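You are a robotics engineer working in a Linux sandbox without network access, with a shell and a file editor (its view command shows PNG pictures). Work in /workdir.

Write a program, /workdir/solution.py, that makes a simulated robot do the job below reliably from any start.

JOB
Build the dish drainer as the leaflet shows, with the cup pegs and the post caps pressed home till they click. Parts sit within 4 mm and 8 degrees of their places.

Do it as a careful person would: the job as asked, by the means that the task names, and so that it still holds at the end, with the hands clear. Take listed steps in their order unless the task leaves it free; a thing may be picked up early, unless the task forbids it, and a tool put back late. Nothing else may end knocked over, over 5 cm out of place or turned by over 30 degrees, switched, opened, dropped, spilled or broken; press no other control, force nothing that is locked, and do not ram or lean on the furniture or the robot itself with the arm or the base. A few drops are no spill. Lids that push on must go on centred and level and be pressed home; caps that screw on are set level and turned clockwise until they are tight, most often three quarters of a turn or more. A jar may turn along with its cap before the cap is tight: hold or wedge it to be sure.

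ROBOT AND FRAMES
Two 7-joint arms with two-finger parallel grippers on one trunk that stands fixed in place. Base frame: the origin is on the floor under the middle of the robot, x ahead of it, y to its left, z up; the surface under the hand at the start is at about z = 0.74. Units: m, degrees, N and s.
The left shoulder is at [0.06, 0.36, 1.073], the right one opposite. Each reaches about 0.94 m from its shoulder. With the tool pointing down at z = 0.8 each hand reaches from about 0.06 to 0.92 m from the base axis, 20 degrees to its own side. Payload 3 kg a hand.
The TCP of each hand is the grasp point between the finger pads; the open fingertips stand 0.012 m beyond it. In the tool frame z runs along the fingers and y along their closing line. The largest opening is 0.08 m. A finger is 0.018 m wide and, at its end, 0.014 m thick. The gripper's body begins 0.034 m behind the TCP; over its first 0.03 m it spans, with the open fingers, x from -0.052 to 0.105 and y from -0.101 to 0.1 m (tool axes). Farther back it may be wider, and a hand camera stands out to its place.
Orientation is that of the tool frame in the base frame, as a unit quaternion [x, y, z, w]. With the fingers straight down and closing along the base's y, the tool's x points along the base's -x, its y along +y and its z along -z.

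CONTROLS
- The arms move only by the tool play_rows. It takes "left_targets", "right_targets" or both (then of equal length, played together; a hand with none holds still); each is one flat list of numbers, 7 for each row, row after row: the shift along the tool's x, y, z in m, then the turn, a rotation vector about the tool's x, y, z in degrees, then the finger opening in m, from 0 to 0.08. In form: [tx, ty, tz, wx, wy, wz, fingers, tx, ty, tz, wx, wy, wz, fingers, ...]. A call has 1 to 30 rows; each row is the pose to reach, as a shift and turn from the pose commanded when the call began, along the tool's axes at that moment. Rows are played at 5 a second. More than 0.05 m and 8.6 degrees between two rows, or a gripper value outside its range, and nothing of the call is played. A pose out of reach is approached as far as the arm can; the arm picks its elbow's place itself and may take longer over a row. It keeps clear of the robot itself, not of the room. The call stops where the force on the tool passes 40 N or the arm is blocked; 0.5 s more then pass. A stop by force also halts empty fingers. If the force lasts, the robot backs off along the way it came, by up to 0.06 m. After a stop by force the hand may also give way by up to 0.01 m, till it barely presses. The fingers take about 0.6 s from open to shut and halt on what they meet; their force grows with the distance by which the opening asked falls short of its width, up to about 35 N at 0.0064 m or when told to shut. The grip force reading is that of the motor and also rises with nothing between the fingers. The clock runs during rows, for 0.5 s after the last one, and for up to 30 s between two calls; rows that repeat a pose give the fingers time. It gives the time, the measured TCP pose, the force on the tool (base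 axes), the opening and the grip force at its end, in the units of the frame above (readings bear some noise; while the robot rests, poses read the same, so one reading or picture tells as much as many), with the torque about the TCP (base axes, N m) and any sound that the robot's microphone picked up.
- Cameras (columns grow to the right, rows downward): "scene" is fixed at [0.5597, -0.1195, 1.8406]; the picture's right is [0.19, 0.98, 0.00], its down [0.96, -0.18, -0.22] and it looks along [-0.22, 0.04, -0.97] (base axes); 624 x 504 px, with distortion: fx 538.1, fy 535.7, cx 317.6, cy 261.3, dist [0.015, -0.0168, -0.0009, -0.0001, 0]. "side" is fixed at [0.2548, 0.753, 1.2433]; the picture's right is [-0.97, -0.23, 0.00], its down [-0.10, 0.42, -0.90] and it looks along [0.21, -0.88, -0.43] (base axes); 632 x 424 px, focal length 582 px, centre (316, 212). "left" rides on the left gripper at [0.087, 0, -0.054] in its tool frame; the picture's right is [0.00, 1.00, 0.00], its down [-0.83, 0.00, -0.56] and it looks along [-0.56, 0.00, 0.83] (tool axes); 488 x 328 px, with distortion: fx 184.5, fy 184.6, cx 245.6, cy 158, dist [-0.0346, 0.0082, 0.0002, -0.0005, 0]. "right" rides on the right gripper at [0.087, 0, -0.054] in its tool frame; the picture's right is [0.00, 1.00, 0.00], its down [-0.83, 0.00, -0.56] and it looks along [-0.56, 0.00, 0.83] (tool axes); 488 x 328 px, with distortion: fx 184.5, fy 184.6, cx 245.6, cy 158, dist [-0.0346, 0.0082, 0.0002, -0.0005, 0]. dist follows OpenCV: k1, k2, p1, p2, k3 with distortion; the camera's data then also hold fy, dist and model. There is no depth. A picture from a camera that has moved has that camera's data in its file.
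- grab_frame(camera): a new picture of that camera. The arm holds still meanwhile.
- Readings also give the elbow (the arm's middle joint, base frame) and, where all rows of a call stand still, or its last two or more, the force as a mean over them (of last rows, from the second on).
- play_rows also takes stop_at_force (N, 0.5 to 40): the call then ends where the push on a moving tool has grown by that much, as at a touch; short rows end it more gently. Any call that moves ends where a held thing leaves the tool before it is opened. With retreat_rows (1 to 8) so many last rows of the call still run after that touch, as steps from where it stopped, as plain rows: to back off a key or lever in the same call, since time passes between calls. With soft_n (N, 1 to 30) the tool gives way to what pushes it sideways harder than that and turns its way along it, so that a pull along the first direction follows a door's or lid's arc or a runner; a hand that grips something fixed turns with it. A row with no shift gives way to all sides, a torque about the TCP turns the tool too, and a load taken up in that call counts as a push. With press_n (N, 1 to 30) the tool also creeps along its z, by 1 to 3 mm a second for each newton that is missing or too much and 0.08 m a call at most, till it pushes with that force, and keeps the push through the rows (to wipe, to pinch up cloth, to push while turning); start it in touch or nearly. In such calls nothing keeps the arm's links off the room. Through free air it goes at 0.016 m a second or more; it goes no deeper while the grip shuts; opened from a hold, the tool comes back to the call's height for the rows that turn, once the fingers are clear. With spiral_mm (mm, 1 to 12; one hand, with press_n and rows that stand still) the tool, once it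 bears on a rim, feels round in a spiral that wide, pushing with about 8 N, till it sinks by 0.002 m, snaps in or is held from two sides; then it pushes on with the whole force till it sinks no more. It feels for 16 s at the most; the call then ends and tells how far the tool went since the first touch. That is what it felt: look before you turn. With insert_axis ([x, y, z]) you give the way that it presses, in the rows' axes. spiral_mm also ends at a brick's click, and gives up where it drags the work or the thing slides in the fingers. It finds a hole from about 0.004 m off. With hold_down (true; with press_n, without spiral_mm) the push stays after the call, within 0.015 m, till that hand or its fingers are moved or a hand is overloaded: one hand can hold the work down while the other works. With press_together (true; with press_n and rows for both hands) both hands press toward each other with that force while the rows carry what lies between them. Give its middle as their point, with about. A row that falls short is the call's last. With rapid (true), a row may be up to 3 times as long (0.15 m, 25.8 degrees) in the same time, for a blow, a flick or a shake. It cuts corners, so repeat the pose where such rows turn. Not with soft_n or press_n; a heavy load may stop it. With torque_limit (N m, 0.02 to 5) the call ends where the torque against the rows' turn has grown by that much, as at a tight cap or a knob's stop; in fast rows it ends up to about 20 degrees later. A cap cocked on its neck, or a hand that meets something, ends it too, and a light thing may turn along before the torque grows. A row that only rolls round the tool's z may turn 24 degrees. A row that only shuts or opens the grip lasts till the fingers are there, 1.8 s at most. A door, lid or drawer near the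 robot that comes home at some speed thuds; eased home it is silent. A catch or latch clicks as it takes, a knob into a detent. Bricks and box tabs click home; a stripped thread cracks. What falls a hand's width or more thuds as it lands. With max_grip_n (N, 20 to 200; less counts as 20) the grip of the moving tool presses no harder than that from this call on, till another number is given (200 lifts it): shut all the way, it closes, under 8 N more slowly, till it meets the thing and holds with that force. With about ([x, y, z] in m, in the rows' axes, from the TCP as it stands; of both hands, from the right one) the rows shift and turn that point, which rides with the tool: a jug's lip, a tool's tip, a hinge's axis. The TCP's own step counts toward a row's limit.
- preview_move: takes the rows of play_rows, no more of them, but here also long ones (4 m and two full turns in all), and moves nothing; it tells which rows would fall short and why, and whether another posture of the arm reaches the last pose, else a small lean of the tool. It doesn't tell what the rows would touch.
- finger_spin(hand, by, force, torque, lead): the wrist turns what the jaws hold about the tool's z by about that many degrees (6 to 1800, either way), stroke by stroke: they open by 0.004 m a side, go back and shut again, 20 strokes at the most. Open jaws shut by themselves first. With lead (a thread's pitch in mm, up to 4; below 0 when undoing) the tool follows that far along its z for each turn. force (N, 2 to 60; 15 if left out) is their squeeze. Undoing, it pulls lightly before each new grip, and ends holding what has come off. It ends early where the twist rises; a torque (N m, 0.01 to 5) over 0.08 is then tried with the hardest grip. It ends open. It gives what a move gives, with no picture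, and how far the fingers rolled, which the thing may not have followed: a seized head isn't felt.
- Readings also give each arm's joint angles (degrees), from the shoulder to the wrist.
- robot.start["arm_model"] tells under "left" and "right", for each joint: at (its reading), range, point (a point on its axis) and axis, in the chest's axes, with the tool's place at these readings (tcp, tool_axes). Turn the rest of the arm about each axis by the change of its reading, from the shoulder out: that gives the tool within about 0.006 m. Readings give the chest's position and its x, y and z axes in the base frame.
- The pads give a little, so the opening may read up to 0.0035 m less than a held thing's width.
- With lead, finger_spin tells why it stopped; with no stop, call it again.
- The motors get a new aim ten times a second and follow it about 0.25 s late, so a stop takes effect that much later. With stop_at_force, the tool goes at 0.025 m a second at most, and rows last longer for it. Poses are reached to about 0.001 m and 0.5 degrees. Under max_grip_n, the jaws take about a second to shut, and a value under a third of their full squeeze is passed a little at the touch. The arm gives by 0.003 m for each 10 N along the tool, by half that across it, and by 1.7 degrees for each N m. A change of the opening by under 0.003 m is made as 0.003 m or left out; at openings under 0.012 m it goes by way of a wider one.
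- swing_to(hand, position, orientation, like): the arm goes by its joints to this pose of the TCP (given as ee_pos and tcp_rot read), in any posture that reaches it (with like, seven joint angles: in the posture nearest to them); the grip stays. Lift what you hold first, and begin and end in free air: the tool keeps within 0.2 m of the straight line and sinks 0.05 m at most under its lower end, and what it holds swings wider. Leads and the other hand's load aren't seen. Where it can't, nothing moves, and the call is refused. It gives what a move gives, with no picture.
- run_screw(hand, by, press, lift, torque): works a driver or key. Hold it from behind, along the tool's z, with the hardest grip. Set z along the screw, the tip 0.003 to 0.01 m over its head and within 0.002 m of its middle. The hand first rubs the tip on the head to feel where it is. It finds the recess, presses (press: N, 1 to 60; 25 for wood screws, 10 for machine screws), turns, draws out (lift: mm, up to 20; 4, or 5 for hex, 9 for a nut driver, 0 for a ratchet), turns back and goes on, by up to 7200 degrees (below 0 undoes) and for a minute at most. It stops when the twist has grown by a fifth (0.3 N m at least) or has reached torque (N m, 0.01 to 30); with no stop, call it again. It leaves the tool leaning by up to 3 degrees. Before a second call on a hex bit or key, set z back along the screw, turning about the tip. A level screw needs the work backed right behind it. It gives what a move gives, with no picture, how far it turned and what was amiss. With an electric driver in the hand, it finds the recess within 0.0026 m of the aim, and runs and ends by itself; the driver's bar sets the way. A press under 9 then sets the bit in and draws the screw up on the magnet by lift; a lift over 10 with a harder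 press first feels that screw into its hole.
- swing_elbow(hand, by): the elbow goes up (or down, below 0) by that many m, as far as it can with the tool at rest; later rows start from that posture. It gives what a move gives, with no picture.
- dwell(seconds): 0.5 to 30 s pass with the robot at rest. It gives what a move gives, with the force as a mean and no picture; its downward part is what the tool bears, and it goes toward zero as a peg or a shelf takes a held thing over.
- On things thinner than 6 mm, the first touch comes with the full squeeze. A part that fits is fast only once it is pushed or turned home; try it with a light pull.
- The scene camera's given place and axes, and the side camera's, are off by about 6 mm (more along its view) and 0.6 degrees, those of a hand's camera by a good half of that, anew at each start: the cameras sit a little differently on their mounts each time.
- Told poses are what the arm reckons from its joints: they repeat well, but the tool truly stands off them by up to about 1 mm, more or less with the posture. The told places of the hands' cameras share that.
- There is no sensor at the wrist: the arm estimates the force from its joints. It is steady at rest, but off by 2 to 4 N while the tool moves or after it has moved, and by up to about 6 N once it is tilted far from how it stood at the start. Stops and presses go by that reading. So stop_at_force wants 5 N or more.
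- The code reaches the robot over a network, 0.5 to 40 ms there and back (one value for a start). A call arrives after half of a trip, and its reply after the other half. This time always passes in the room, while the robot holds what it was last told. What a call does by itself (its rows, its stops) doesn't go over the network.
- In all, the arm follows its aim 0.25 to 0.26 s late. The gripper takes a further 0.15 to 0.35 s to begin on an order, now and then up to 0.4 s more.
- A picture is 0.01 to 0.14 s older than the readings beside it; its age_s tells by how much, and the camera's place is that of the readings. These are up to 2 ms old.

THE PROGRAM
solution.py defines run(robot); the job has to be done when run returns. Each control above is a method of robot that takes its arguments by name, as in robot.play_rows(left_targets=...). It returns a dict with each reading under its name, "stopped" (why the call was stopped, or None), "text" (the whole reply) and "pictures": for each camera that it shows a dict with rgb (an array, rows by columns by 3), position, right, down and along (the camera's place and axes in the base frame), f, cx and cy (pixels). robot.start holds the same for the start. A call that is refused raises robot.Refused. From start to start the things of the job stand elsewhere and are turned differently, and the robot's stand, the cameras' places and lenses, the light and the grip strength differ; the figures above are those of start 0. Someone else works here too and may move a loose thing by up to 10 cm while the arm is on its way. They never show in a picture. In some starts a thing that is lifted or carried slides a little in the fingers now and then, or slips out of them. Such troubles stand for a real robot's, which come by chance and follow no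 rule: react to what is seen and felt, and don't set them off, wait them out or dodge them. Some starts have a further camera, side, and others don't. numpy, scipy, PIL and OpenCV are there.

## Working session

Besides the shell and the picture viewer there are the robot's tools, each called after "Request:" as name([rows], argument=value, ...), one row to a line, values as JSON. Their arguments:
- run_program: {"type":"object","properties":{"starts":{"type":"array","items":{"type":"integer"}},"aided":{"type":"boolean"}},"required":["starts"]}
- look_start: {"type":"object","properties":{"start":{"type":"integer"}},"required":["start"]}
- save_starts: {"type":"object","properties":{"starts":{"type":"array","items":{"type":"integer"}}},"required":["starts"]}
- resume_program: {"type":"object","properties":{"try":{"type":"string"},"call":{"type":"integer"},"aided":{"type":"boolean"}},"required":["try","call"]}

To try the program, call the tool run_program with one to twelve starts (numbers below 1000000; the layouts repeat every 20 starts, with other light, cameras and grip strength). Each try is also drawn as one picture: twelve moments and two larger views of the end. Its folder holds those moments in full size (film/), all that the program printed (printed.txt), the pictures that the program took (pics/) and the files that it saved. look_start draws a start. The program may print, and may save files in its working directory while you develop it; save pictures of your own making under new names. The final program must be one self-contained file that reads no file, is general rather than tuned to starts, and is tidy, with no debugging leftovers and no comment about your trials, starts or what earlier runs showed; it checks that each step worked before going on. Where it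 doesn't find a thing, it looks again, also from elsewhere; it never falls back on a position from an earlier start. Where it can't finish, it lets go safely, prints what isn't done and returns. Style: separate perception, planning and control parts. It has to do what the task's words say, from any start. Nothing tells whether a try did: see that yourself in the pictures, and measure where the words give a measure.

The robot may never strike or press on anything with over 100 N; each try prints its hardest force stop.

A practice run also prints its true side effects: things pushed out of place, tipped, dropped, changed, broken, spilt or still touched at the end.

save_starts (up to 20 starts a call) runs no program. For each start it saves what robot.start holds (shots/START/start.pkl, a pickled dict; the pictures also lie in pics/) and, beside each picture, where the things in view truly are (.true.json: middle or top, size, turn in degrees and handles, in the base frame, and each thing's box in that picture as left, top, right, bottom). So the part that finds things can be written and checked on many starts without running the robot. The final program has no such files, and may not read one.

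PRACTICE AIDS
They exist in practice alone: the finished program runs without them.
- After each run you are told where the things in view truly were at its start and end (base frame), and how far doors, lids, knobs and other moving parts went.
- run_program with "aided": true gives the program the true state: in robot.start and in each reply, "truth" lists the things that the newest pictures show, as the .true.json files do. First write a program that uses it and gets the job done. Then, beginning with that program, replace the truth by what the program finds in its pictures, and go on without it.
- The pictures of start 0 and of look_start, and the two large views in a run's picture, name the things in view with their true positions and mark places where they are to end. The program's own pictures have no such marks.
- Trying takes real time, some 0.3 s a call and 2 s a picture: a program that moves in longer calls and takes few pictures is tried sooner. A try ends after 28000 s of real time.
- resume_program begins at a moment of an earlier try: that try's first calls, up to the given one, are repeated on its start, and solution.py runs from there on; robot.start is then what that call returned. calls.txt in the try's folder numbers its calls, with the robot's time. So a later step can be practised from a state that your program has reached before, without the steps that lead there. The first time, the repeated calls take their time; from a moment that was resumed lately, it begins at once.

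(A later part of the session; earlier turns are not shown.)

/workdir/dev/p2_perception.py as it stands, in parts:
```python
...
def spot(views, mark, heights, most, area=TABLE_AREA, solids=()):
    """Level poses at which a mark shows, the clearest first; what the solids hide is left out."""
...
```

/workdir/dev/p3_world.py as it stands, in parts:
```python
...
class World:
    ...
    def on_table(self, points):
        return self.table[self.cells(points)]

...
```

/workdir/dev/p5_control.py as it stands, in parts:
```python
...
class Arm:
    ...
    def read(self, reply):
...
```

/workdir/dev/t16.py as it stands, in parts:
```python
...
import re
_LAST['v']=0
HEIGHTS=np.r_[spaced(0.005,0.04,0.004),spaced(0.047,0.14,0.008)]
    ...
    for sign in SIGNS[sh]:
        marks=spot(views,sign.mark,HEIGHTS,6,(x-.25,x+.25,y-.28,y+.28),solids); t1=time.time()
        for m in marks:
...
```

```bash
cd /workdir/dev; sed -i "s/^_LAST\['v'\]=0/import lib; lib._LAST['v']=0/" t16.py; timeout 570 python3 t16.py hoop peg
```

```text
0 013_start1 35 plate hoop t 8 11 0.75,463 0.53,192 0.55,244 0.78,619
      [ 0.516 -0.495  0.792] tilt 6 0.78      [ 0.516 -0.521  0.805] tilt 47 0.75
1 013_start1 51 plate hoop t 9 12 0.84,295 0.62,381 0.29,208 0.46,507
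      [ 0.627 -0.282  0.754] tilt 91 0.84      [ 0.522 -0.504  0.87 ] tilt 159 0.62
2 013_start1 73 cup peg t 13 18 0.78,432 0.80,432 0.28,393 0.27,415 0.26,450 0.21,300
      [ 0.41  -0.32   0.761] tilt 94 0.80      [ 0.41  -0.32   0.761] tilt 94 0.78
3 013_start1 81 cup peg t 10 16 0.77,467 0.77,466 0.62,461 0.21,444 0.17,326 0.14,465
      [ 0.41  -0.321  0.76 ] tilt 95 0.77      [ 0.41  -0.321  0.76 ] tilt 94 0.77
9 013_start14 31 plate hoop t 8 11 0.87,640 0.44,315 0.46,317 0.43,237 0.51,305
      [ 0.55  -0.178  0.757] tilt 88 0.87      [ 0.696 -0.27   0.712] tilt 34 0.51
10 013_start14 39 plate hoop t 8 9 0.63,575 0.42,270
      [ 0.547 -0.178  0.767] tilt 102 0.63      [ 0.679 -0.556  0.716] tilt 28 0.42
11 013_start14 48 plate hoop t 8 11 0.85,572 0.55,312 0.54,324 0.56,254 0.47,378
      [ 0.55  -0.178  0.757] tilt 88 0.85      [ 0.664 -0.28   0.787] tilt 171 0.56
12 013_start14 78 cup peg t 11 16 0.84,473 0.87,468 0.20,399 0.43,468 0.34,348 0.29,221
      [0.368 0.092 0.749] tilt 93 0.87      [0.368 0.092 0.749] tilt 93 0.84
13 013_start14 86 cup peg t 11 18 0.77,466 0.87,463 0.87,464 0.71,464 0.49,467 0.55,471
      [0.371 0.214 0.748] tilt 92 0.87      [0.382 0.067 0.749] tilt 92 0.87
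18 015_start15 34 plate hoop t 8 11 0.61,227 0.42,353 0.44,314 0.42,349 0.75,272
      [ 0.632 -0.422  0.78 ] tilt 27 0.75      [ 0.678 -0.492  0.739] tilt 28 0.61
```

View /workdir/pics/a.png

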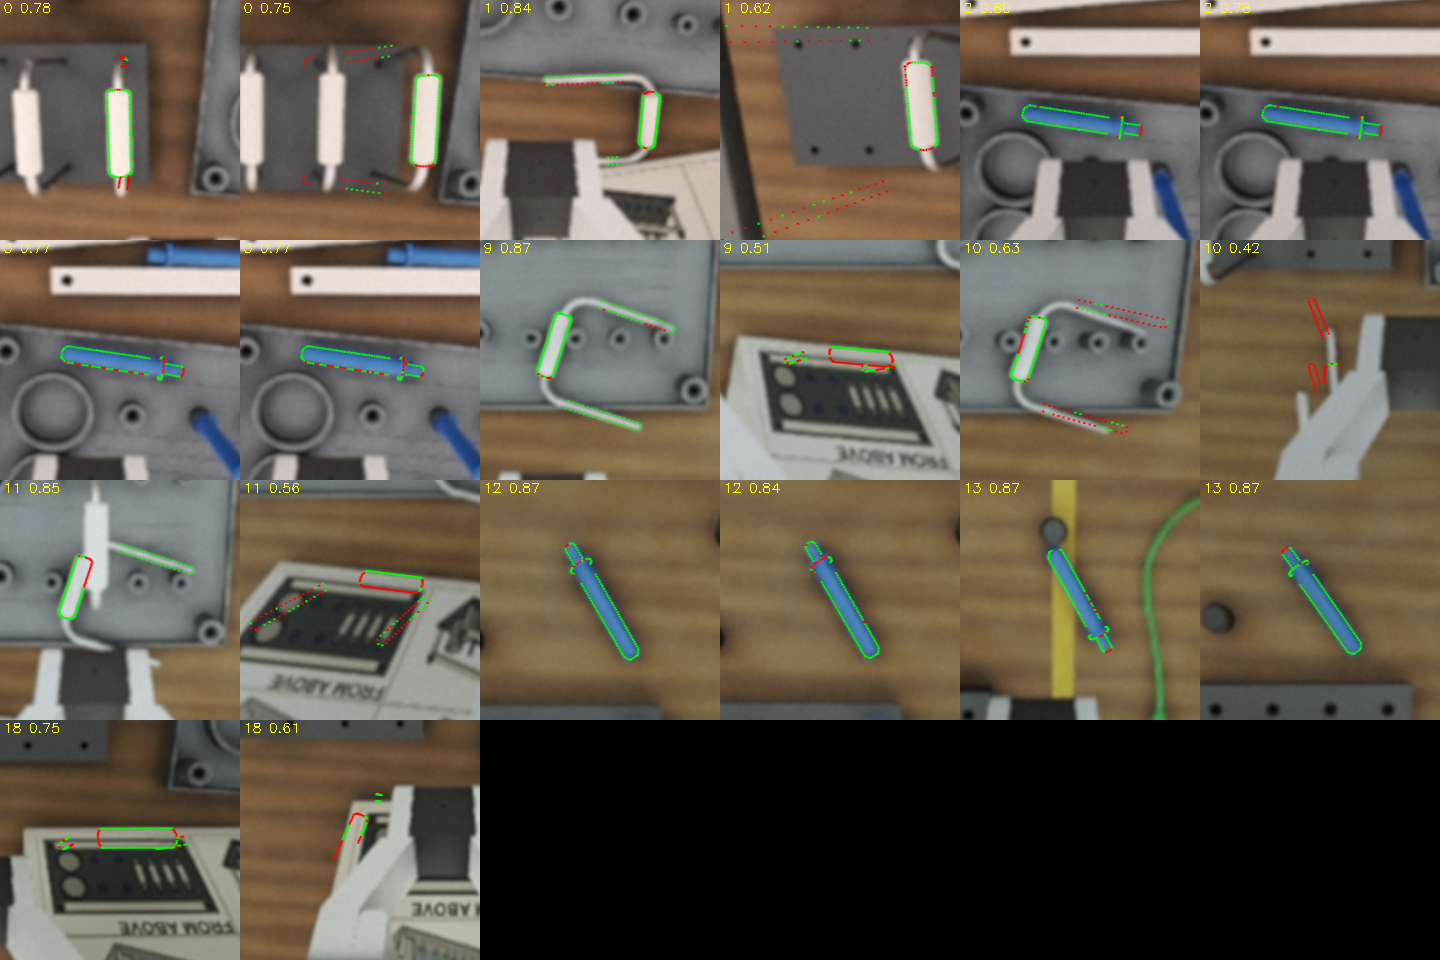

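```bash
cd /workdir/dev; python3 - <<'E'
s=open('t16.py').read()
s=s.replace("marks=spot(views,sign.mark,HEIGHTS,6,(x-.25,x+.25,y-.28,y+.28),solids);","ct=cKDTree(w.clutter[:,:2]); marks=[m for m in spot(views,sign.mark,HEIGHTS,80,(x-.25,x+.25,y-.28,y+.28),solids) if ct.query(m[:2,3])[0]>0.01 and w.on_table(m[None,:3,3])[0]][:6];")
open('t16.py','w').write(s)
E
(timeout 570 python3 t16.py post 18 > o1.txt; cp ../pics/a.png ../pics/b.png) & sleep 1; sed 's#pics/a.png#pics/c.png#' t16.py > t16b.py; timeout 560 python3 t16b.py pot rail cap > o2.txt; wait; cat o1.txt o2.txt
```

```text
5 013_start1 106 corner post t 15 22 0.54,507 0.53,463 0.31,196 0.54,234 0.42,234 0.46,486
      [ 0.407 -0.352  0.769] tilt 90 0.54      [ 0.459 -0.353  0.827] tilt 104 0.54
6 013_start1 114 corner post t 14 20 0.53,460 0.50,444 0.46,330 0.52,337 0.44,499
      [ 0.328 -0.273  0.746] tilt 127 0.53      [ 0.386 -0.286  0.875] tilt 121 0.52
7 013_start1 122 corner post t 13 18 0.78,368 0.80,367 0.78,369 0.29,283
      [ 0.569 -0.04   0.769] tilt 88 0.80      [ 0.569 -0.04   0.769] tilt 88 0.78
8 013_start1 131 corner post t 13 20 0.65,349 0.64,350 0.66,350 0.67,433 0.54,482 0.51,428
      [ 0.569 -0.039  0.767] tilt 91 0.67      [ 0.494 -0.089  0.76 ] tilt 94 0.66
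15 013_start14 116 corner post t 15 23 0.56,498 0.51,520 0.58,502 0.48,493 0.61,176 0.34,376
      [ 0.573 -0.193  0.877] tilt 92 0.61      [0.307 0.138 0.748] tilt 89 0.58
16 013_start14 124 corner post t 14 22 0.60,458 0.50,520 0.58,196 0.39,485 0.62,408 0.61,437
      [0.523 0.007 0.766] tilt 88 0.62      [0.522 0.007 0.77 ] tilt 93 0.61
17 013_start14 132 corner post t 14 21 0.75,496 0.74,462 0.68,484 0.70,498 0.70,498
      [ 0.553 -0.123  0.763] tilt 97 0.75      [ 0.553 -0.123  0.762] tilt 97 0.74
18 015_start15 34 plate hoop t 9 14 0.42,353 0.44,314 0.42,349 0.75,272 0.75,266 0.69,282
      [ 0.632 -0.422  0.78 ] tilt 27 0.75      [ 0.63  -0.422  0.786] tilt 27 0.75
4 013_start1 98 cutlery pot t 23 24 0.46,265 0.19,135 0.44,258 0.47,106 0.49,263 0.35,615 0.32,557 0.15,327 0.35,651 0.14,326 0.57,253 0.54,226 0.31,140 0.58,278 0.28,141
      [ 0.473 -0.327  0.737] tilt 178 0.58      [ 0.489 -0.309  0.752] tilt 179 0.57
14 013_start14 108 cutlery pot t 21 22 0.54,236 0.38,152 0.35,114 0.37,153 0.33,177 0.39,204 0.25,658 0.28,661 0.30,617 0.22,322 0.49,271 0.37,270 0.54,255 0.36,145
      [ 0.353 -0.665  0.778] tilt 127 0.54      [ 0.331 -0.666  0.737] tilt 178 0.54
19 015_start15 86 cutlery pot t 21 21 0.38,274 0.56,130 0.28,170 0.42,270 0.53,129 0.48,153 0.32,650 0.27,597 0.33,595 0.38,640 0.42,623 0.19,308 0.55,279 0.46,246 0.41,246 0.55,260 0.59,263 0.31,125
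      [ 0.463 -0.313  0.703] tilt 179 0.59      [ 0.418 -0.605  0.875] tilt 92 0.56
20 015_start15 129 side rail t 6 10 0.69,874 0.20,508 0.51,728 0.31,408 0.47,721 0.22,699
      [ 0.273 -0.213  0.752] tilt 91 0.69      [ 0.417 -0.193  0.758] tilt 133 0.51
21 015_start15 140 side rail t 6 10 0.69,832 0.64,874 0.51,693 0.57,646 0.22,770 0.19,521
      [ 0.365 -0.225  0.748] tilt 94 0.69      [ 0.273 -0.225  0.751] tilt 87 0.64
22 015_start15 148 post cap t 2 4 0.87,276 0.55,95 0.41,184 0.32,182 0.33,170 0.62,134
      [ 0.354 -0.051  0.769] tilt 3 0.87      [ 0.468 -0.192  0.759] tilt 26 0.62
23 015_start15 156 post cap t 2 5 0.84,276 0.89,404 0.42,253 0.28,247 0.45,169 0.32,238
      [ 0.315 -0.214  0.75 ] tilt 178 0.89      [ 0.353 -0.051  0.769] tilt 8 0.84
24 015_start15 173 post cap t 2 2 0.96,138 0.61,145 0.33,207
      [ 0.354 -0.053  0.768] tilt 1 0.96      [ 0.6   -0.027  0.753] tilt 61 0.61
25 015_start15 182 post cap t 2 3 1.00,276 0.89,276 0.37,100 0.31,264 0.62,161
      [0.359 0.042 0.75 ] tilt 1 1.00      [ 0.354 -0.052  0.768] tilt 2 0.89
26 015_start16 141 side rail t 7 11 0.53,715 0.48,618 0.61,671 0.58,686 0.35,349 0.28,868
      [ 0.427 -0.135  0.863] tilt 4 0.61      [ 0.427 -0.1    0.864] tilt 72 0.58
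27 015_start16 149 post cap t 2 3 0.93,276 0.44,205 0.46,140 0.33,247
      [0.344 0.157 0.75 ] tilt 1 0.93      [0.445 0.323 0.847] tilt 66 0.46
28 015_start16 157 post cap t 2 4 0.79,276 0.30,306 0.28,246 0.97,241 0.35,303 0.34,205
      [0.344 0.156 0.751] tilt 2 0.97      [ 0.35  -0.059  0.754] tilt 13 0.79
29 015_start16 165 post cap t 2 4 0.95,276 0.99,249 0.39,202 0.32,279 0.54,279
      [0.344 0.155 0.751] tilt 4 0.99      [0.356 0.273 0.751] tilt 0 0.95
30 015_start16 173 post cap t 2 4 0.78,278 0.76,273 0.95,279 1.00,276 0.43,130 0.30,340
      [0.344 0.155 0.75 ] tilt 1 1.00      [0.356 0.273 0.75 ] tilt 3 0.95
```

View /workdir/pics/b.png

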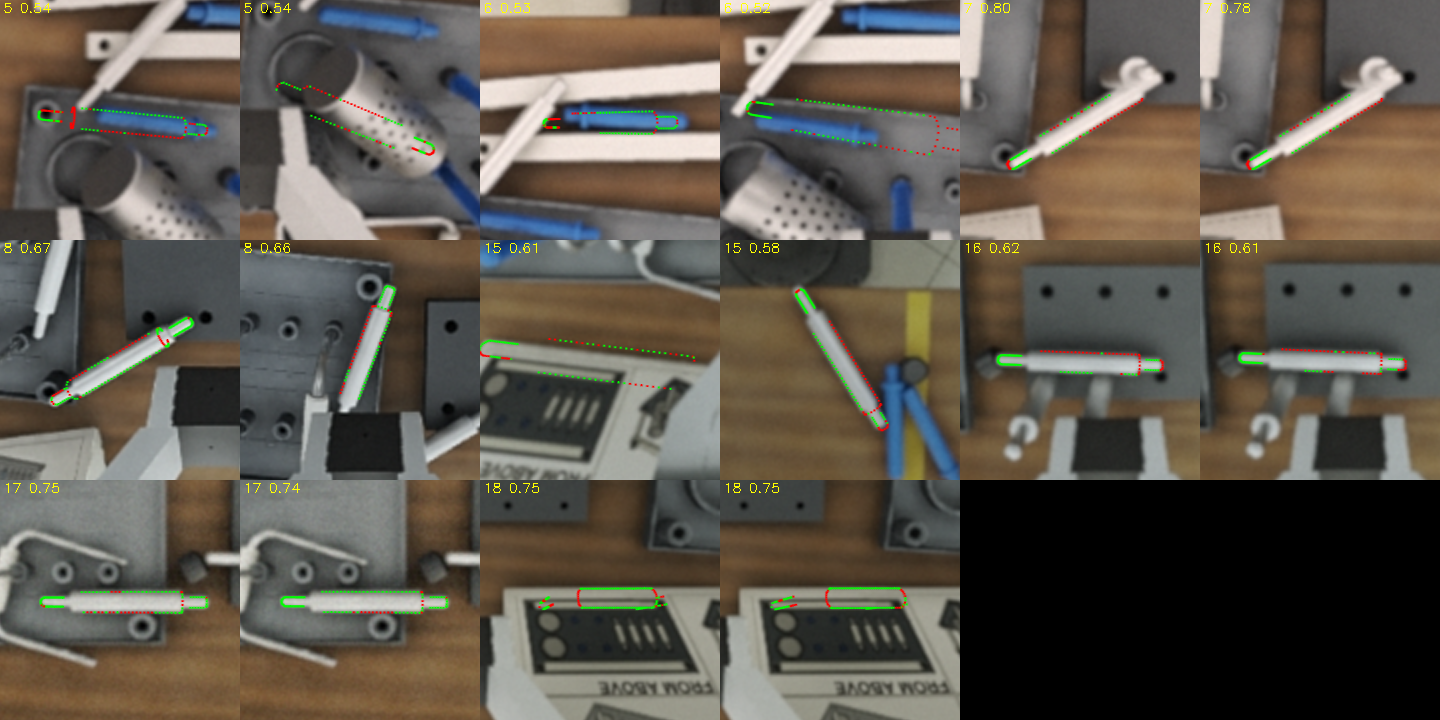

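View /workdir/pics/c.png

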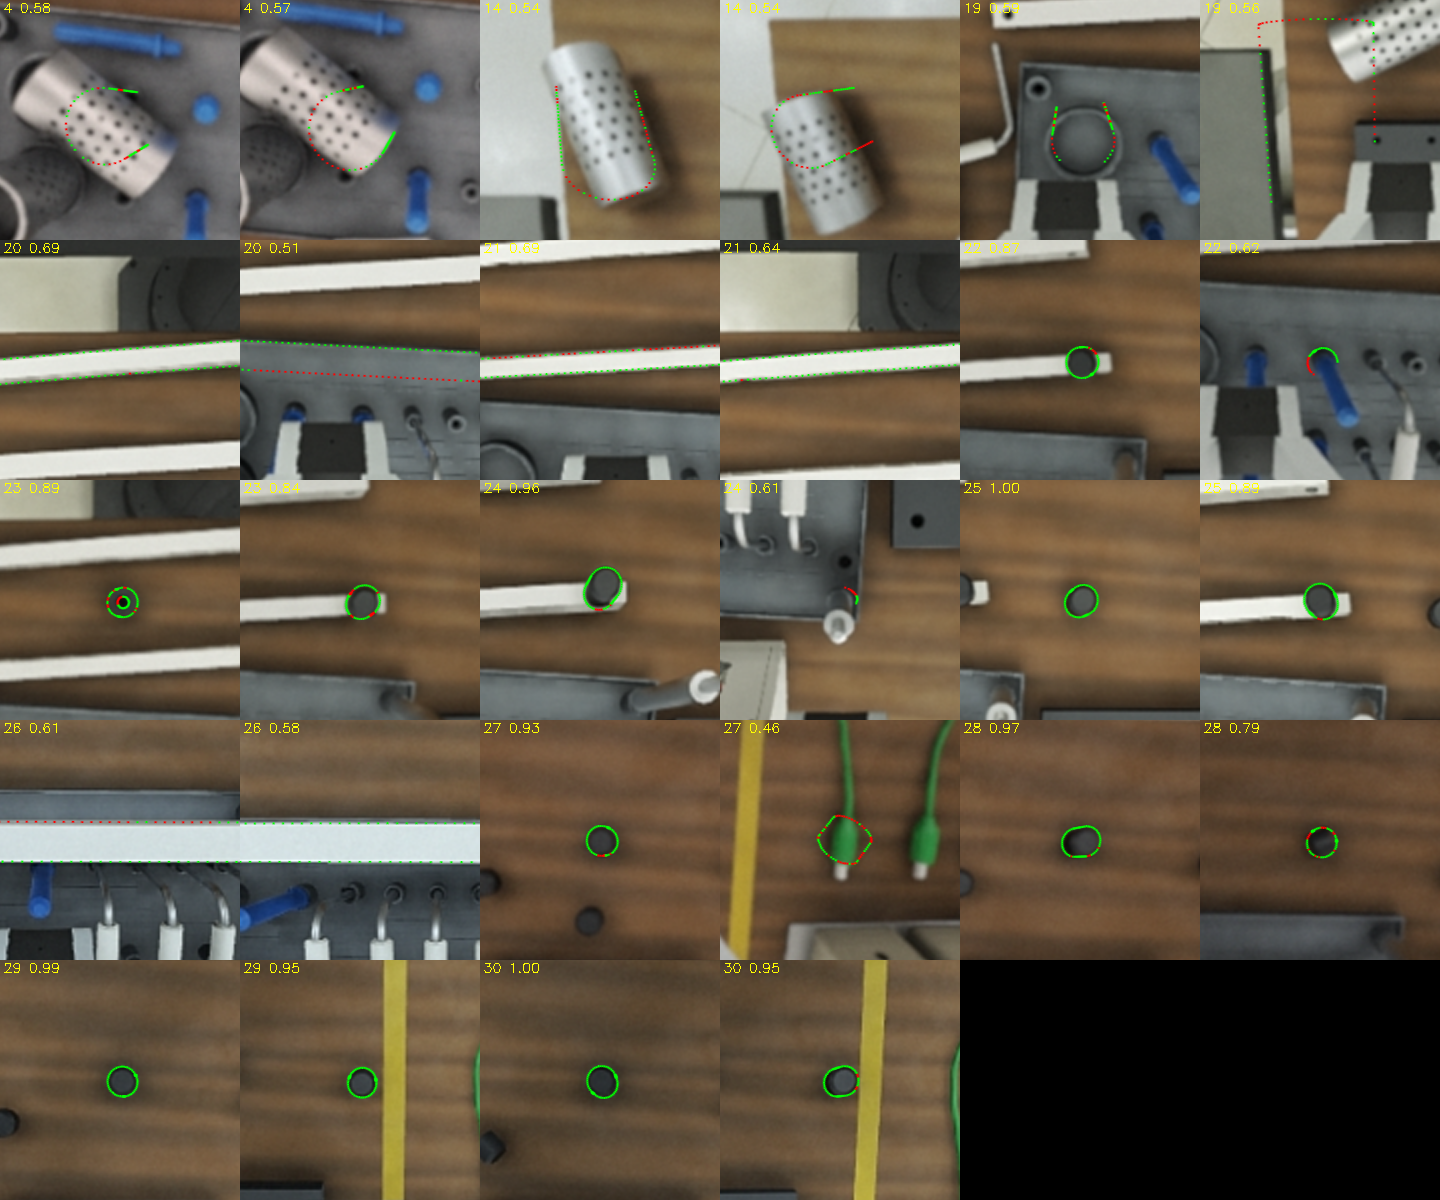

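```bash
cd /workdir; ls; ls dev; wc -l dev/p*; cat dev/build.py
```

```text
dev
pics
runs
shots
solution.py
start0
truth.py
ba0.py
brief.py
build.py
cal.pkl
e1.py
exp.py
explib.py
lib.py
mont.py
o1.txt
o2.txt
old
old2
ov0.py
p0_head.py
p1_models.py
p2_perception.py
p3_world.py
p4_plan.py
p5_control.py
p6_job.py
p7_debug.py
sv.py
t1.py
t10.py
t11.py
t12.py
t13.py
t14.py
t15.py
t16.py
t16b.py
t2.py
t3.py
t4.py
t5.py
t6.py
t7.py
t8.py
t9.py
vis0.py
w0.pkl
w1.pkl
w2.pkl
w3.pkl
w4.pkl
w5.pkl
w6.pkl
w7.pkl
w8.pkl
w9.pkl
x0.npy
   80 dev/p0_head.py
  270 dev/p1_models.py
  384 dev/p2_perception.py
  119 dev/p3_world.py
  273 dev/p4_plan.py
  117 dev/p5_control.py
  370 dev/p6_job.py
   53 dev/p7_debug.py
 1666 total
import glob,sys,re
s=''.join(open(f).read() for f in sorted(glob.glob('/workdir/dev/p[0-9]_*.py')))
if 'final' in sys.argv:
    s=''.join(l for l in s.splitlines(True) if not l.rstrip().endswith('# DEBUG')).rstrip()+'\n'
s=s.replace('_CFG = dict()','_CFG = dict(%s)'%', '.join(a for a in sys.argv[1:] if '=' in a))
compile(s,'solution.py','exec')
open('/workdir/solution.py','w').write(s); print(len(s.splitlines()),'lines')
```

```bash
cd /workdir; cat dev/p0* dev/p1*
```

```text
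"""Build the dish drainer: hoops, pegs, pots, posts, rails and caps, in the leaflet's order.

Perception fits models of the parts to the edges in the hand cameras' pictures.
Planning chooses the arm and a grasp that clears everything around it.
Control moves the arms, with guarded contacts. The job ties the three together.
Units are metres and degrees; a pose is a 4 x 4 matrix.
"""
import copy
import itertools
from collections import namedtuple

import cv2
import numpy as np
from scipy.spatial import cKDTree
from scipy.spatial.transform import Rotation

# ---------------------------------------------------------------------------
# Geometry
# ---------------------------------------------------------------------------

MM = 0.001


def pose(x=0.0, y=0.0, z=0.0, yaw=0.0, pitch=0.0, roll=0.0):
    result = np.eye(4)
    result[:3, :3] = Rotation.from_euler("ZYX", [yaw, pitch, roll], degrees=True).as_matrix()
    result[:3, 3] = x, y, z
    return result


def twist(vector):
    """The pose given by a shift and a rotation vector."""
    result = np.eye(4)
    result[:3, :3] = Rotation.from_rotvec(vector[3:], degrees=True).as_matrix()
    result[:3, 3] = vector[:3]
    return result


def difference(start, end):
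    """The shift and rotation vector from start to end, in the axes of start."""
    step = inverse(start) @ end
    return np.r_[step[:3, 3], Rotation.from_matrix(step[:3, :3]).as_rotvec(degrees=True)]


def inverse(frame):
    return np.linalg.inv(frame)


def carry(frame, points):
    return np.asarray(points) @ frame[:3, :3].T + frame[:3, 3]


def shifted(frame, x=0.0, y=0.0, z=0.0):
    return pose(x, y, z) @ frame


def at_height(frame, z):
    return shifted(frame, z=z - frame[2, 3])


def heading(frame):
    return np.degrees(np.arctan2(frame[1, 0], frame[0, 0]))


def wrap(angle, period=360.0):
    return (angle + period / 2) % period - period / 2


def apart(one, other):
    """The level distance between two poses."""
    return np.linalg.norm(one[:2, 3] - other[:2, 3])


def unit(vectors):
    return vectors / np.maximum(np.linalg.norm(vectors, axis=-1, keepdims=True), 1e-12)


def spaced(low, high, step):
    return np.linspace(low, high, max(2, int(np.ceil((high - low) / step)) + 1))


# ---------------------------------------------------------------------------
# Models of the things, in mm, each with its origin under its middle
# ---------------------------------------------------------------------------

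# What tells an edge's inner side from its outer one: weights on red, green and blue.
LIGHT, DARK, BLUE, GREY, BLACK, WHITE, ANY = range(7)
CUES = np.array([[1, 1, 1], [-1, -1, -1], [-2, 0, 2], [-3, 0, 4.5], [-3, 0, 1.2], [0, 0, 3], [0, 0, 0]]) / 3

Edges = namedtuple("Edges", "points along inward cue")
Contour = namedtuple("Contour", "solid cue lowest highest step", defaults=(-1, 1000, 2))


def joined(groups):
    return Edges(*(np.concatenate(column) for column in zip(*groups)))


def chosen(edges, mask):
    return Edges(*(column[mask] for column in edges))


def circle(radius, z, x=0.0, y=0.0, count=None):
    angles = np.linspace(0, 2 * np.pi, count or max(32, int(radius * 2)), endpoint=False)
    return np.c_[x + radius * np.cos(angles), y + radius * np.sin(angles), 0 * angles + z] * MM


def round_edge(radius, z, cue, x=0.0, y=0.0):
    points = circle(radius, z, x, y)
    inward = unit(points.mean(0) - points)
    return Edges(points, np.cross(inward, [0, 0, 1]), inward, np.full(len(points), cue))


def polygon_edge(corners, cue, step):
    """Evenly spaced edge points round a closed convex polygon."""
    sides = np.roll(corners, -1, 0) - corners
    lengths = np.linalg.norm(sides, axis=1)
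    ends = np.cumsum(lengths)
    places = np.arange(step / 2, ends[-1], step)
    side = np.searchsorted(ends, places)
    along = unit(sides[side])
    points = corners[side] + along * (places - ends[side] + lengths[side])[:, None]
    inward = corners.mean(0) - points
    inward -= along * (inward * along).sum(1, keepdims=True)
    return Edges(points, along, unit(inward), np.full(len(points), cue))


def square_edge(length_x, length_y, z, cue):
    corners = np.array([[i * length_x / 2, j * length_y / 2, z]
                        for i, j in ((1, 1), (-1, 1), (-1, -1), (1, -1))])
    return polygon_edge(corners * MM, cue, 5 * MM)


def turned(*profile, x=0.0, y=0.0):
    """Surface points of a convex body of revolution, from (radius, height) pairs."""
    rings = []
    for (r0, z0), (r1, z1) in zip(profile, profile[1:]):
        for z in spaced(z0, z1, 6):
            rings.append(circle(np.interp(z, [z0, z1], [r0, r1]), z, x, y, 32))
    return np.concatenate(rings)


def block(length_x, length_y, height):
    """Points on the top of a box and round its foot."""
    top = [[x, y, height] for x in spaced(-length_x / 2, length_x / 2, 6)
           for y in spaced(-length_y / 2, length_y / 2, 6)]
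    return np.r_[np.array(top) * MM, square_edge(length_x, length_y, 0, ANY).points]


def highest(points):
    """The highest of these points over each small patch of ground."""
    points = points[np.argsort(-points[:, 2])]
    return points[np.unique(np.round(points[:, :2] / (2 * MM)), axis=0, return_index=True)[1]]


def silhouette(solid, eye):
    """The points of a convex solid that make its outline as seen from the eye, in order."""
    rays = solid - eye
    ahead = unit(rays.mean(0))
    across = np.linalg.svd(ahead[None])[2][1:]
    flat = rays @ across.T / np.maximum(rays @ ahead, MM)[:, None]
    return solid[cv2.convexHull(flat.astype(np.float32), returnPoints=False).ravel()]


def within(outline, eye, points):
    sides = (points - eye) @ np.cross(outline - eye, np.roll(outline, -1, 0) - eye).T
    return (sides > 0).all(1) | (sides < 0).all(1)


class Shape:
    """Convex solids, for clearance and occlusion, and the edges that a camera sees of them.

    Layers run from the top down, and a contour hides what lies behind it in later layers.
    A flat layer shows from above, or from below if it lies on the underside.
    The mark is a flat outline, as seen from above, by which the thing is searched for.
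    """

    def __init__(self, name, solids, layers, mark=None, symmetry=0):
        self.name, self.solids, self.layers, self.mark, self.symmetry = name, solids, layers, mark, symmetry
        self.points = np.concatenate(solids)
        self.tops = highest(self.points)
        self.height, self.floor = self.tops[:, 2].max(), -1.0

    def sunk(self, depth):
        """The same shape, with its feet hidden in their holes."""
        shape = copy.copy(self)
        shape.floor = depth
        return shape

    def edges(self, eye):
        groups, screens = [], []
        for layer in self.layers:
            edges, own = layer, []
            if isinstance(layer, Contour):
                own = [silhouette(layer.solid, eye)]
                edges = polygon_edge(own[0], layer.cue, layer.step * MM)
                heights = edges.points[:, 2] / MM
                edges = chosen(edges, (heights >= layer.lowest) & (heights <= layer.highest))
            elif (eye[2] - layer.points[0, 2]) * (layer.points[0, 2] - MM) < 0:
                continue
            for screen in screens:
                edges = chosen(edges, ~within(screen, eye, edges.points))
            groups.append(chosen(edges, edges.points[:, 2] > self.floor))
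            screens += own
        return joined(groups)


def places(xs, ys, z):
    return [pose(x * MM, y * MM, z * MM) for y in ys for x in xs]


def base_shape():
    sockets = ([(x, y, 28.2, 7.3, 5.2) for x in (-42, 42) for y in (38, 72, 106, 140)]
               + [(x, y, 25.4, 9.7, 7.1) for x in (-38, 38) for y in (-62, -4)]
               + [(x, y, 30.0, 9.9, 7.0) for x in (-82, 82) for y in (-165, 165)]
               + [(x, -126, 20.5, 32.2, 27.6) for x in (-34, 34)])
    lines = [square_edge(200, 364, 16, GREY), square_edge(196, 360, 16, DARK)]
    for x, y, z, outer, inner in sockets:
        lines += [round_edge(outer, z, LIGHT, x, y), round_edge(inner, z, DARK, x, y)]
    solids = [block(200, 364, 16)]
    solids += [turned((outer, 16), (outer, z), x=x, y=y) for x, y, z, outer, _ in sockets]
    return Shape("base", solids, lines, mark=lines[0], symmetry=360)


def hoop_shape():
    sleeve = carry(pose(z=87.5 * MM, pitch=90), turned((4.9, -25.3), (6.5, -23.7), (6.5, 23.7), (4.9, 25.3)))
    legs = [turned((2.2, 0), (3, 1), (3, 70), x=x) for x in (-42, 42)]
    bends = [np.r_[circle(3, 70, 42 * side), circle(3, 84, 38 * side), circle(3, 91, 27 * side)]
             for side in (-1, 1)]
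    layers = [Contour(sleeve, LIGHT, step=1.5)] + [Contour(leg, ANY, -1, 66, 4) for leg in legs]
    return Shape("plate hoop", [sleeve] + legs + bends, layers, symmetry=180)


def peg_shape():
    stem, collar = turned((6.5, 18), (6.5, 92.4), (3.6, 96)), turned((8.7, 16.5), (8.7, 17.6))
    foot = turned((3, 0), (4, 1.5), (4, 16))
    return Shape("cup peg", [stem, collar, foot],
                 [Contour(stem, BLUE, 26), Contour(collar, BLUE), Contour(foot, BLUE, -1, 14)])


def post_shape():
    shaft, pin = turned((7.9, 19), (7.9, 104)), turned((3.6, 104), (3.6, 128), (2.2, 130))
    foot = turned((3, 0), (4, 1.5), (4, 19))
    layers = [Contour(pin, ANY, 112, step=1), round_edge(7.9, 104, LIGHT), Contour(shaft, ANY, 0, 98, 3),
              Contour(foot, ANY, -1, 14)]
    return Shape("corner post", [shaft, pin, foot], layers)


def pot_shape():
    wall = turned((27, 0), (27, 100))
    rim = [round_edge(26.9, 100, LIGHT), round_edge(24, 100, DARK)]
    return Shape("cutlery pot", [wall], rim + [Contour(wall, ANY, -1, 90, 4)], mark=joined(rim))


def rail_shape():
    bar = block(19, 354, 14)
    holes = [round_edge(4.8, z, DARK, y=y) for y in (-165, 165) for z in (0, 14)]
    return Shape("side rail", [bar], holes + [Contour(bar, LIGHT, step=5)],
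                 mark=square_edge(19, 354, 14, LIGHT), symmetry=180)


def cap_shape():
    body = turned((11.5, 0), (11.5, 15.5), (8.7, 18))
    layers = [round_edge(4.5, 0, DARK), Contour(body, BLACK, step=1.5)]
    return Shape("post cap", [body], layers, mark=round_edge(12.5, 10, BLACK))


def rack_shape():
    plate = block(110, 176, 18)
    return Shape("rack", [plate], [Contour(plate, GREY, step=2)], square_edge(110, 176, 18, GREY), 180)


def stocked_rack(*kinds):
    """A rack with its parts in it, to be recognised as a whole."""
    layers = [layer._replace(solid=carry(place, layer.solid), lowest=max(layer.lowest, 18), step=4)
              for kind in kinds for place in IN_RACK[kind] for layer in kind.layers
              if isinstance(layer, Contour) and layer.highest > 18]
    return Shape("stocked rack", RACK.solids, layers + RACK.layers, RACK.mark, 360)


BASE, RACK = base_shape(), rack_shape()
HOOP, PEG, POT, POST, RAIL, CAP = (hoop_shape(), peg_shape(), pot_shape(), post_shape(),
                                   rail_shape(), cap_shape())

# Where the parts stand in their racks, and where the leaflet wants them on the base.
RACK_ROW = (-69, -23, 23, 69)
IN_RACK = {HOOP: places([0], RACK_ROW, 4), PEG: places([-35], RACK_ROW, 4),
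           POST: places([35], RACK_ROW, 4)}
ON_BASE = {HOOP: places([0], (140, 106, 72, 38), 10), PEG: places((38, -38), (-4, -62), 10.7),
           POT: places((34, -34), [-126], 10), POST: places((82, -82), (-165, 165), 11),
           RAIL: places((82, -82), [0], 115), CAP: places((82, -82), (-165, 165), 129)}

# How a part is held and fitted.
#   height, width, yaw: the TCP's height over its foot, its width there, and the tool's yaw on it
#   swing, slide: how far the hand's camera can follow it, should it swing or slide down between the pads
#   entry: how deep it goes into or over its seat
#   margin: how high the hand may end with the part yet seated; None where only a click tells
Handling = namedtuple("Handling", "height width yaw swing slide entry margin")
HANDLING = {HOOP: Handling(0.084, 0.013, 0, 12, 0, 0.018, 0.013),
            PEG: Handling(0.079, 0.013, 0, 0, 0, 0.015, None),
            POT: Handling(0.083, 0.054, 0, 0, 0.024, 0.011, 0.005),
            POST: Handling(0.101, 0.016, 0, 0, 0, 0.019, 0.014),
            RAIL: Handling(0.0145, 0.019, 90, 6, 0.01, 0.026, 0.005),
            CAP: Handling(0.0145, 0.023, 0, 0, 0, 0.012, None)}

# How a fallen part is sought: by a level outline (the mark) of a stretch of its body (the core).
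#   spine: that stretch's middle on the part, with x along it
#   turns, tilts, slide, spins: how the spine may differ from the mark that was found
Sign = namedtuple("Sign", "mark core spine turns tilts slide spins")
SLEEVE = Shape("sleeve", HOOP.solids[:1], HOOP.layers[:1])
EITHER_WAY, SLANTS = (-4, 0, 4, 176, 180, 184), spaced(-56, 56, 7)
SIGNS = {
    HOOP: [Sign(square_edge(48, 13, 0, WHITE), SLEEVE, pose(z=0.0875), (-5, 0, 5), SLANTS, 0.012, range(0, 360, 4))],
    PEG: [Sign(square_edge(70, 13, 0, BLUE), PEG, pose(z=0.056, pitch=-90), EITHER_WAY, SLANTS, 0.02, [0])],
    POST: [Sign(square_edge(84, 15, 0, WHITE), POST, pose(z=0.062, pitch=-90), EITHER_WAY, SLANTS, 0.03, [0])],
    POT: [Sign(square_edge(100, 50, 0, WHITE), POT, pose(z=0.05, pitch=-90), EITHER_WAY, SLANTS, 0.015, [0]),
          Sign(round_edge(27, 0, WHITE), POT, pose(z=0.1), [0], [0], 0.002, [0]),
          Sign(round_edge(27, 0, WHITE), POT, pose(roll=180), [0], [0], 0.002, [0])],
    RAIL: [Sign(square_edge(354, 17, 0, WHITE), RAIL, pose(z=0.007, yaw=90), (-1.5, 0, 1.5), SLANTS / 3, 0.03,
                range(0, 180, 15))],
    CAP: [Sign(round_edge(12, 0, BLACK), CAP, pose(z=0.009, pitch=-90), range(0, 360, 24), spaced(-90, 90, 30),
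               0.002, [0])]}
ORDER = (HOOP, PEG, POT, POST, RAIL, CAP)
TABLE = 0.74

# The tool pointing down, and its camera's nominal place on it.
DOWN = pose(pitch=180)
CAMERA = pose(0.0866, 0, -0.0538, pitch=-34.23) @ pose(yaw=90)


# The hand as boxes (lowest and highest corner) in the tool frame: body, bracket, camera and wrist.
HAND = np.array([[(-34, -103, -130), (34, 103, -34)], [(-52, -40, -130), (0, 40, -34)],
                 [(0, -26, -110), (106, 26, -34)], [(-60, -60, -300), (60, 60, -110)]]) * MM


def finger_boxes(opening):
    half = opening / 2 / MM
    boxes = []
    for width, inner, outer, low, high in ((9, 0, 14.5, -7, 12), (9, 1, 17, -11, -7), (9, 2, 20, -16, -11),
                                           (11, 7, 23, -21, -16), (11, 7, 26, -34, -21)):
        boxes += [[(-width, half + inner, low), (width, half + outer, high)],
                  [(-width, -half - outer, low), (width, -half - inner, high)]]
    return np.array(boxes) * MM


def box_points(boxes, step):
    """Points that fill these boxes."""
    return np.array([point for box in boxes for point in itertools.product(*(spaced(*ends, step) for ends in box.T))])


HAND_POINTS = box_points(np.r_[HAND, finger_boxes(0.04)], 0.025)
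```

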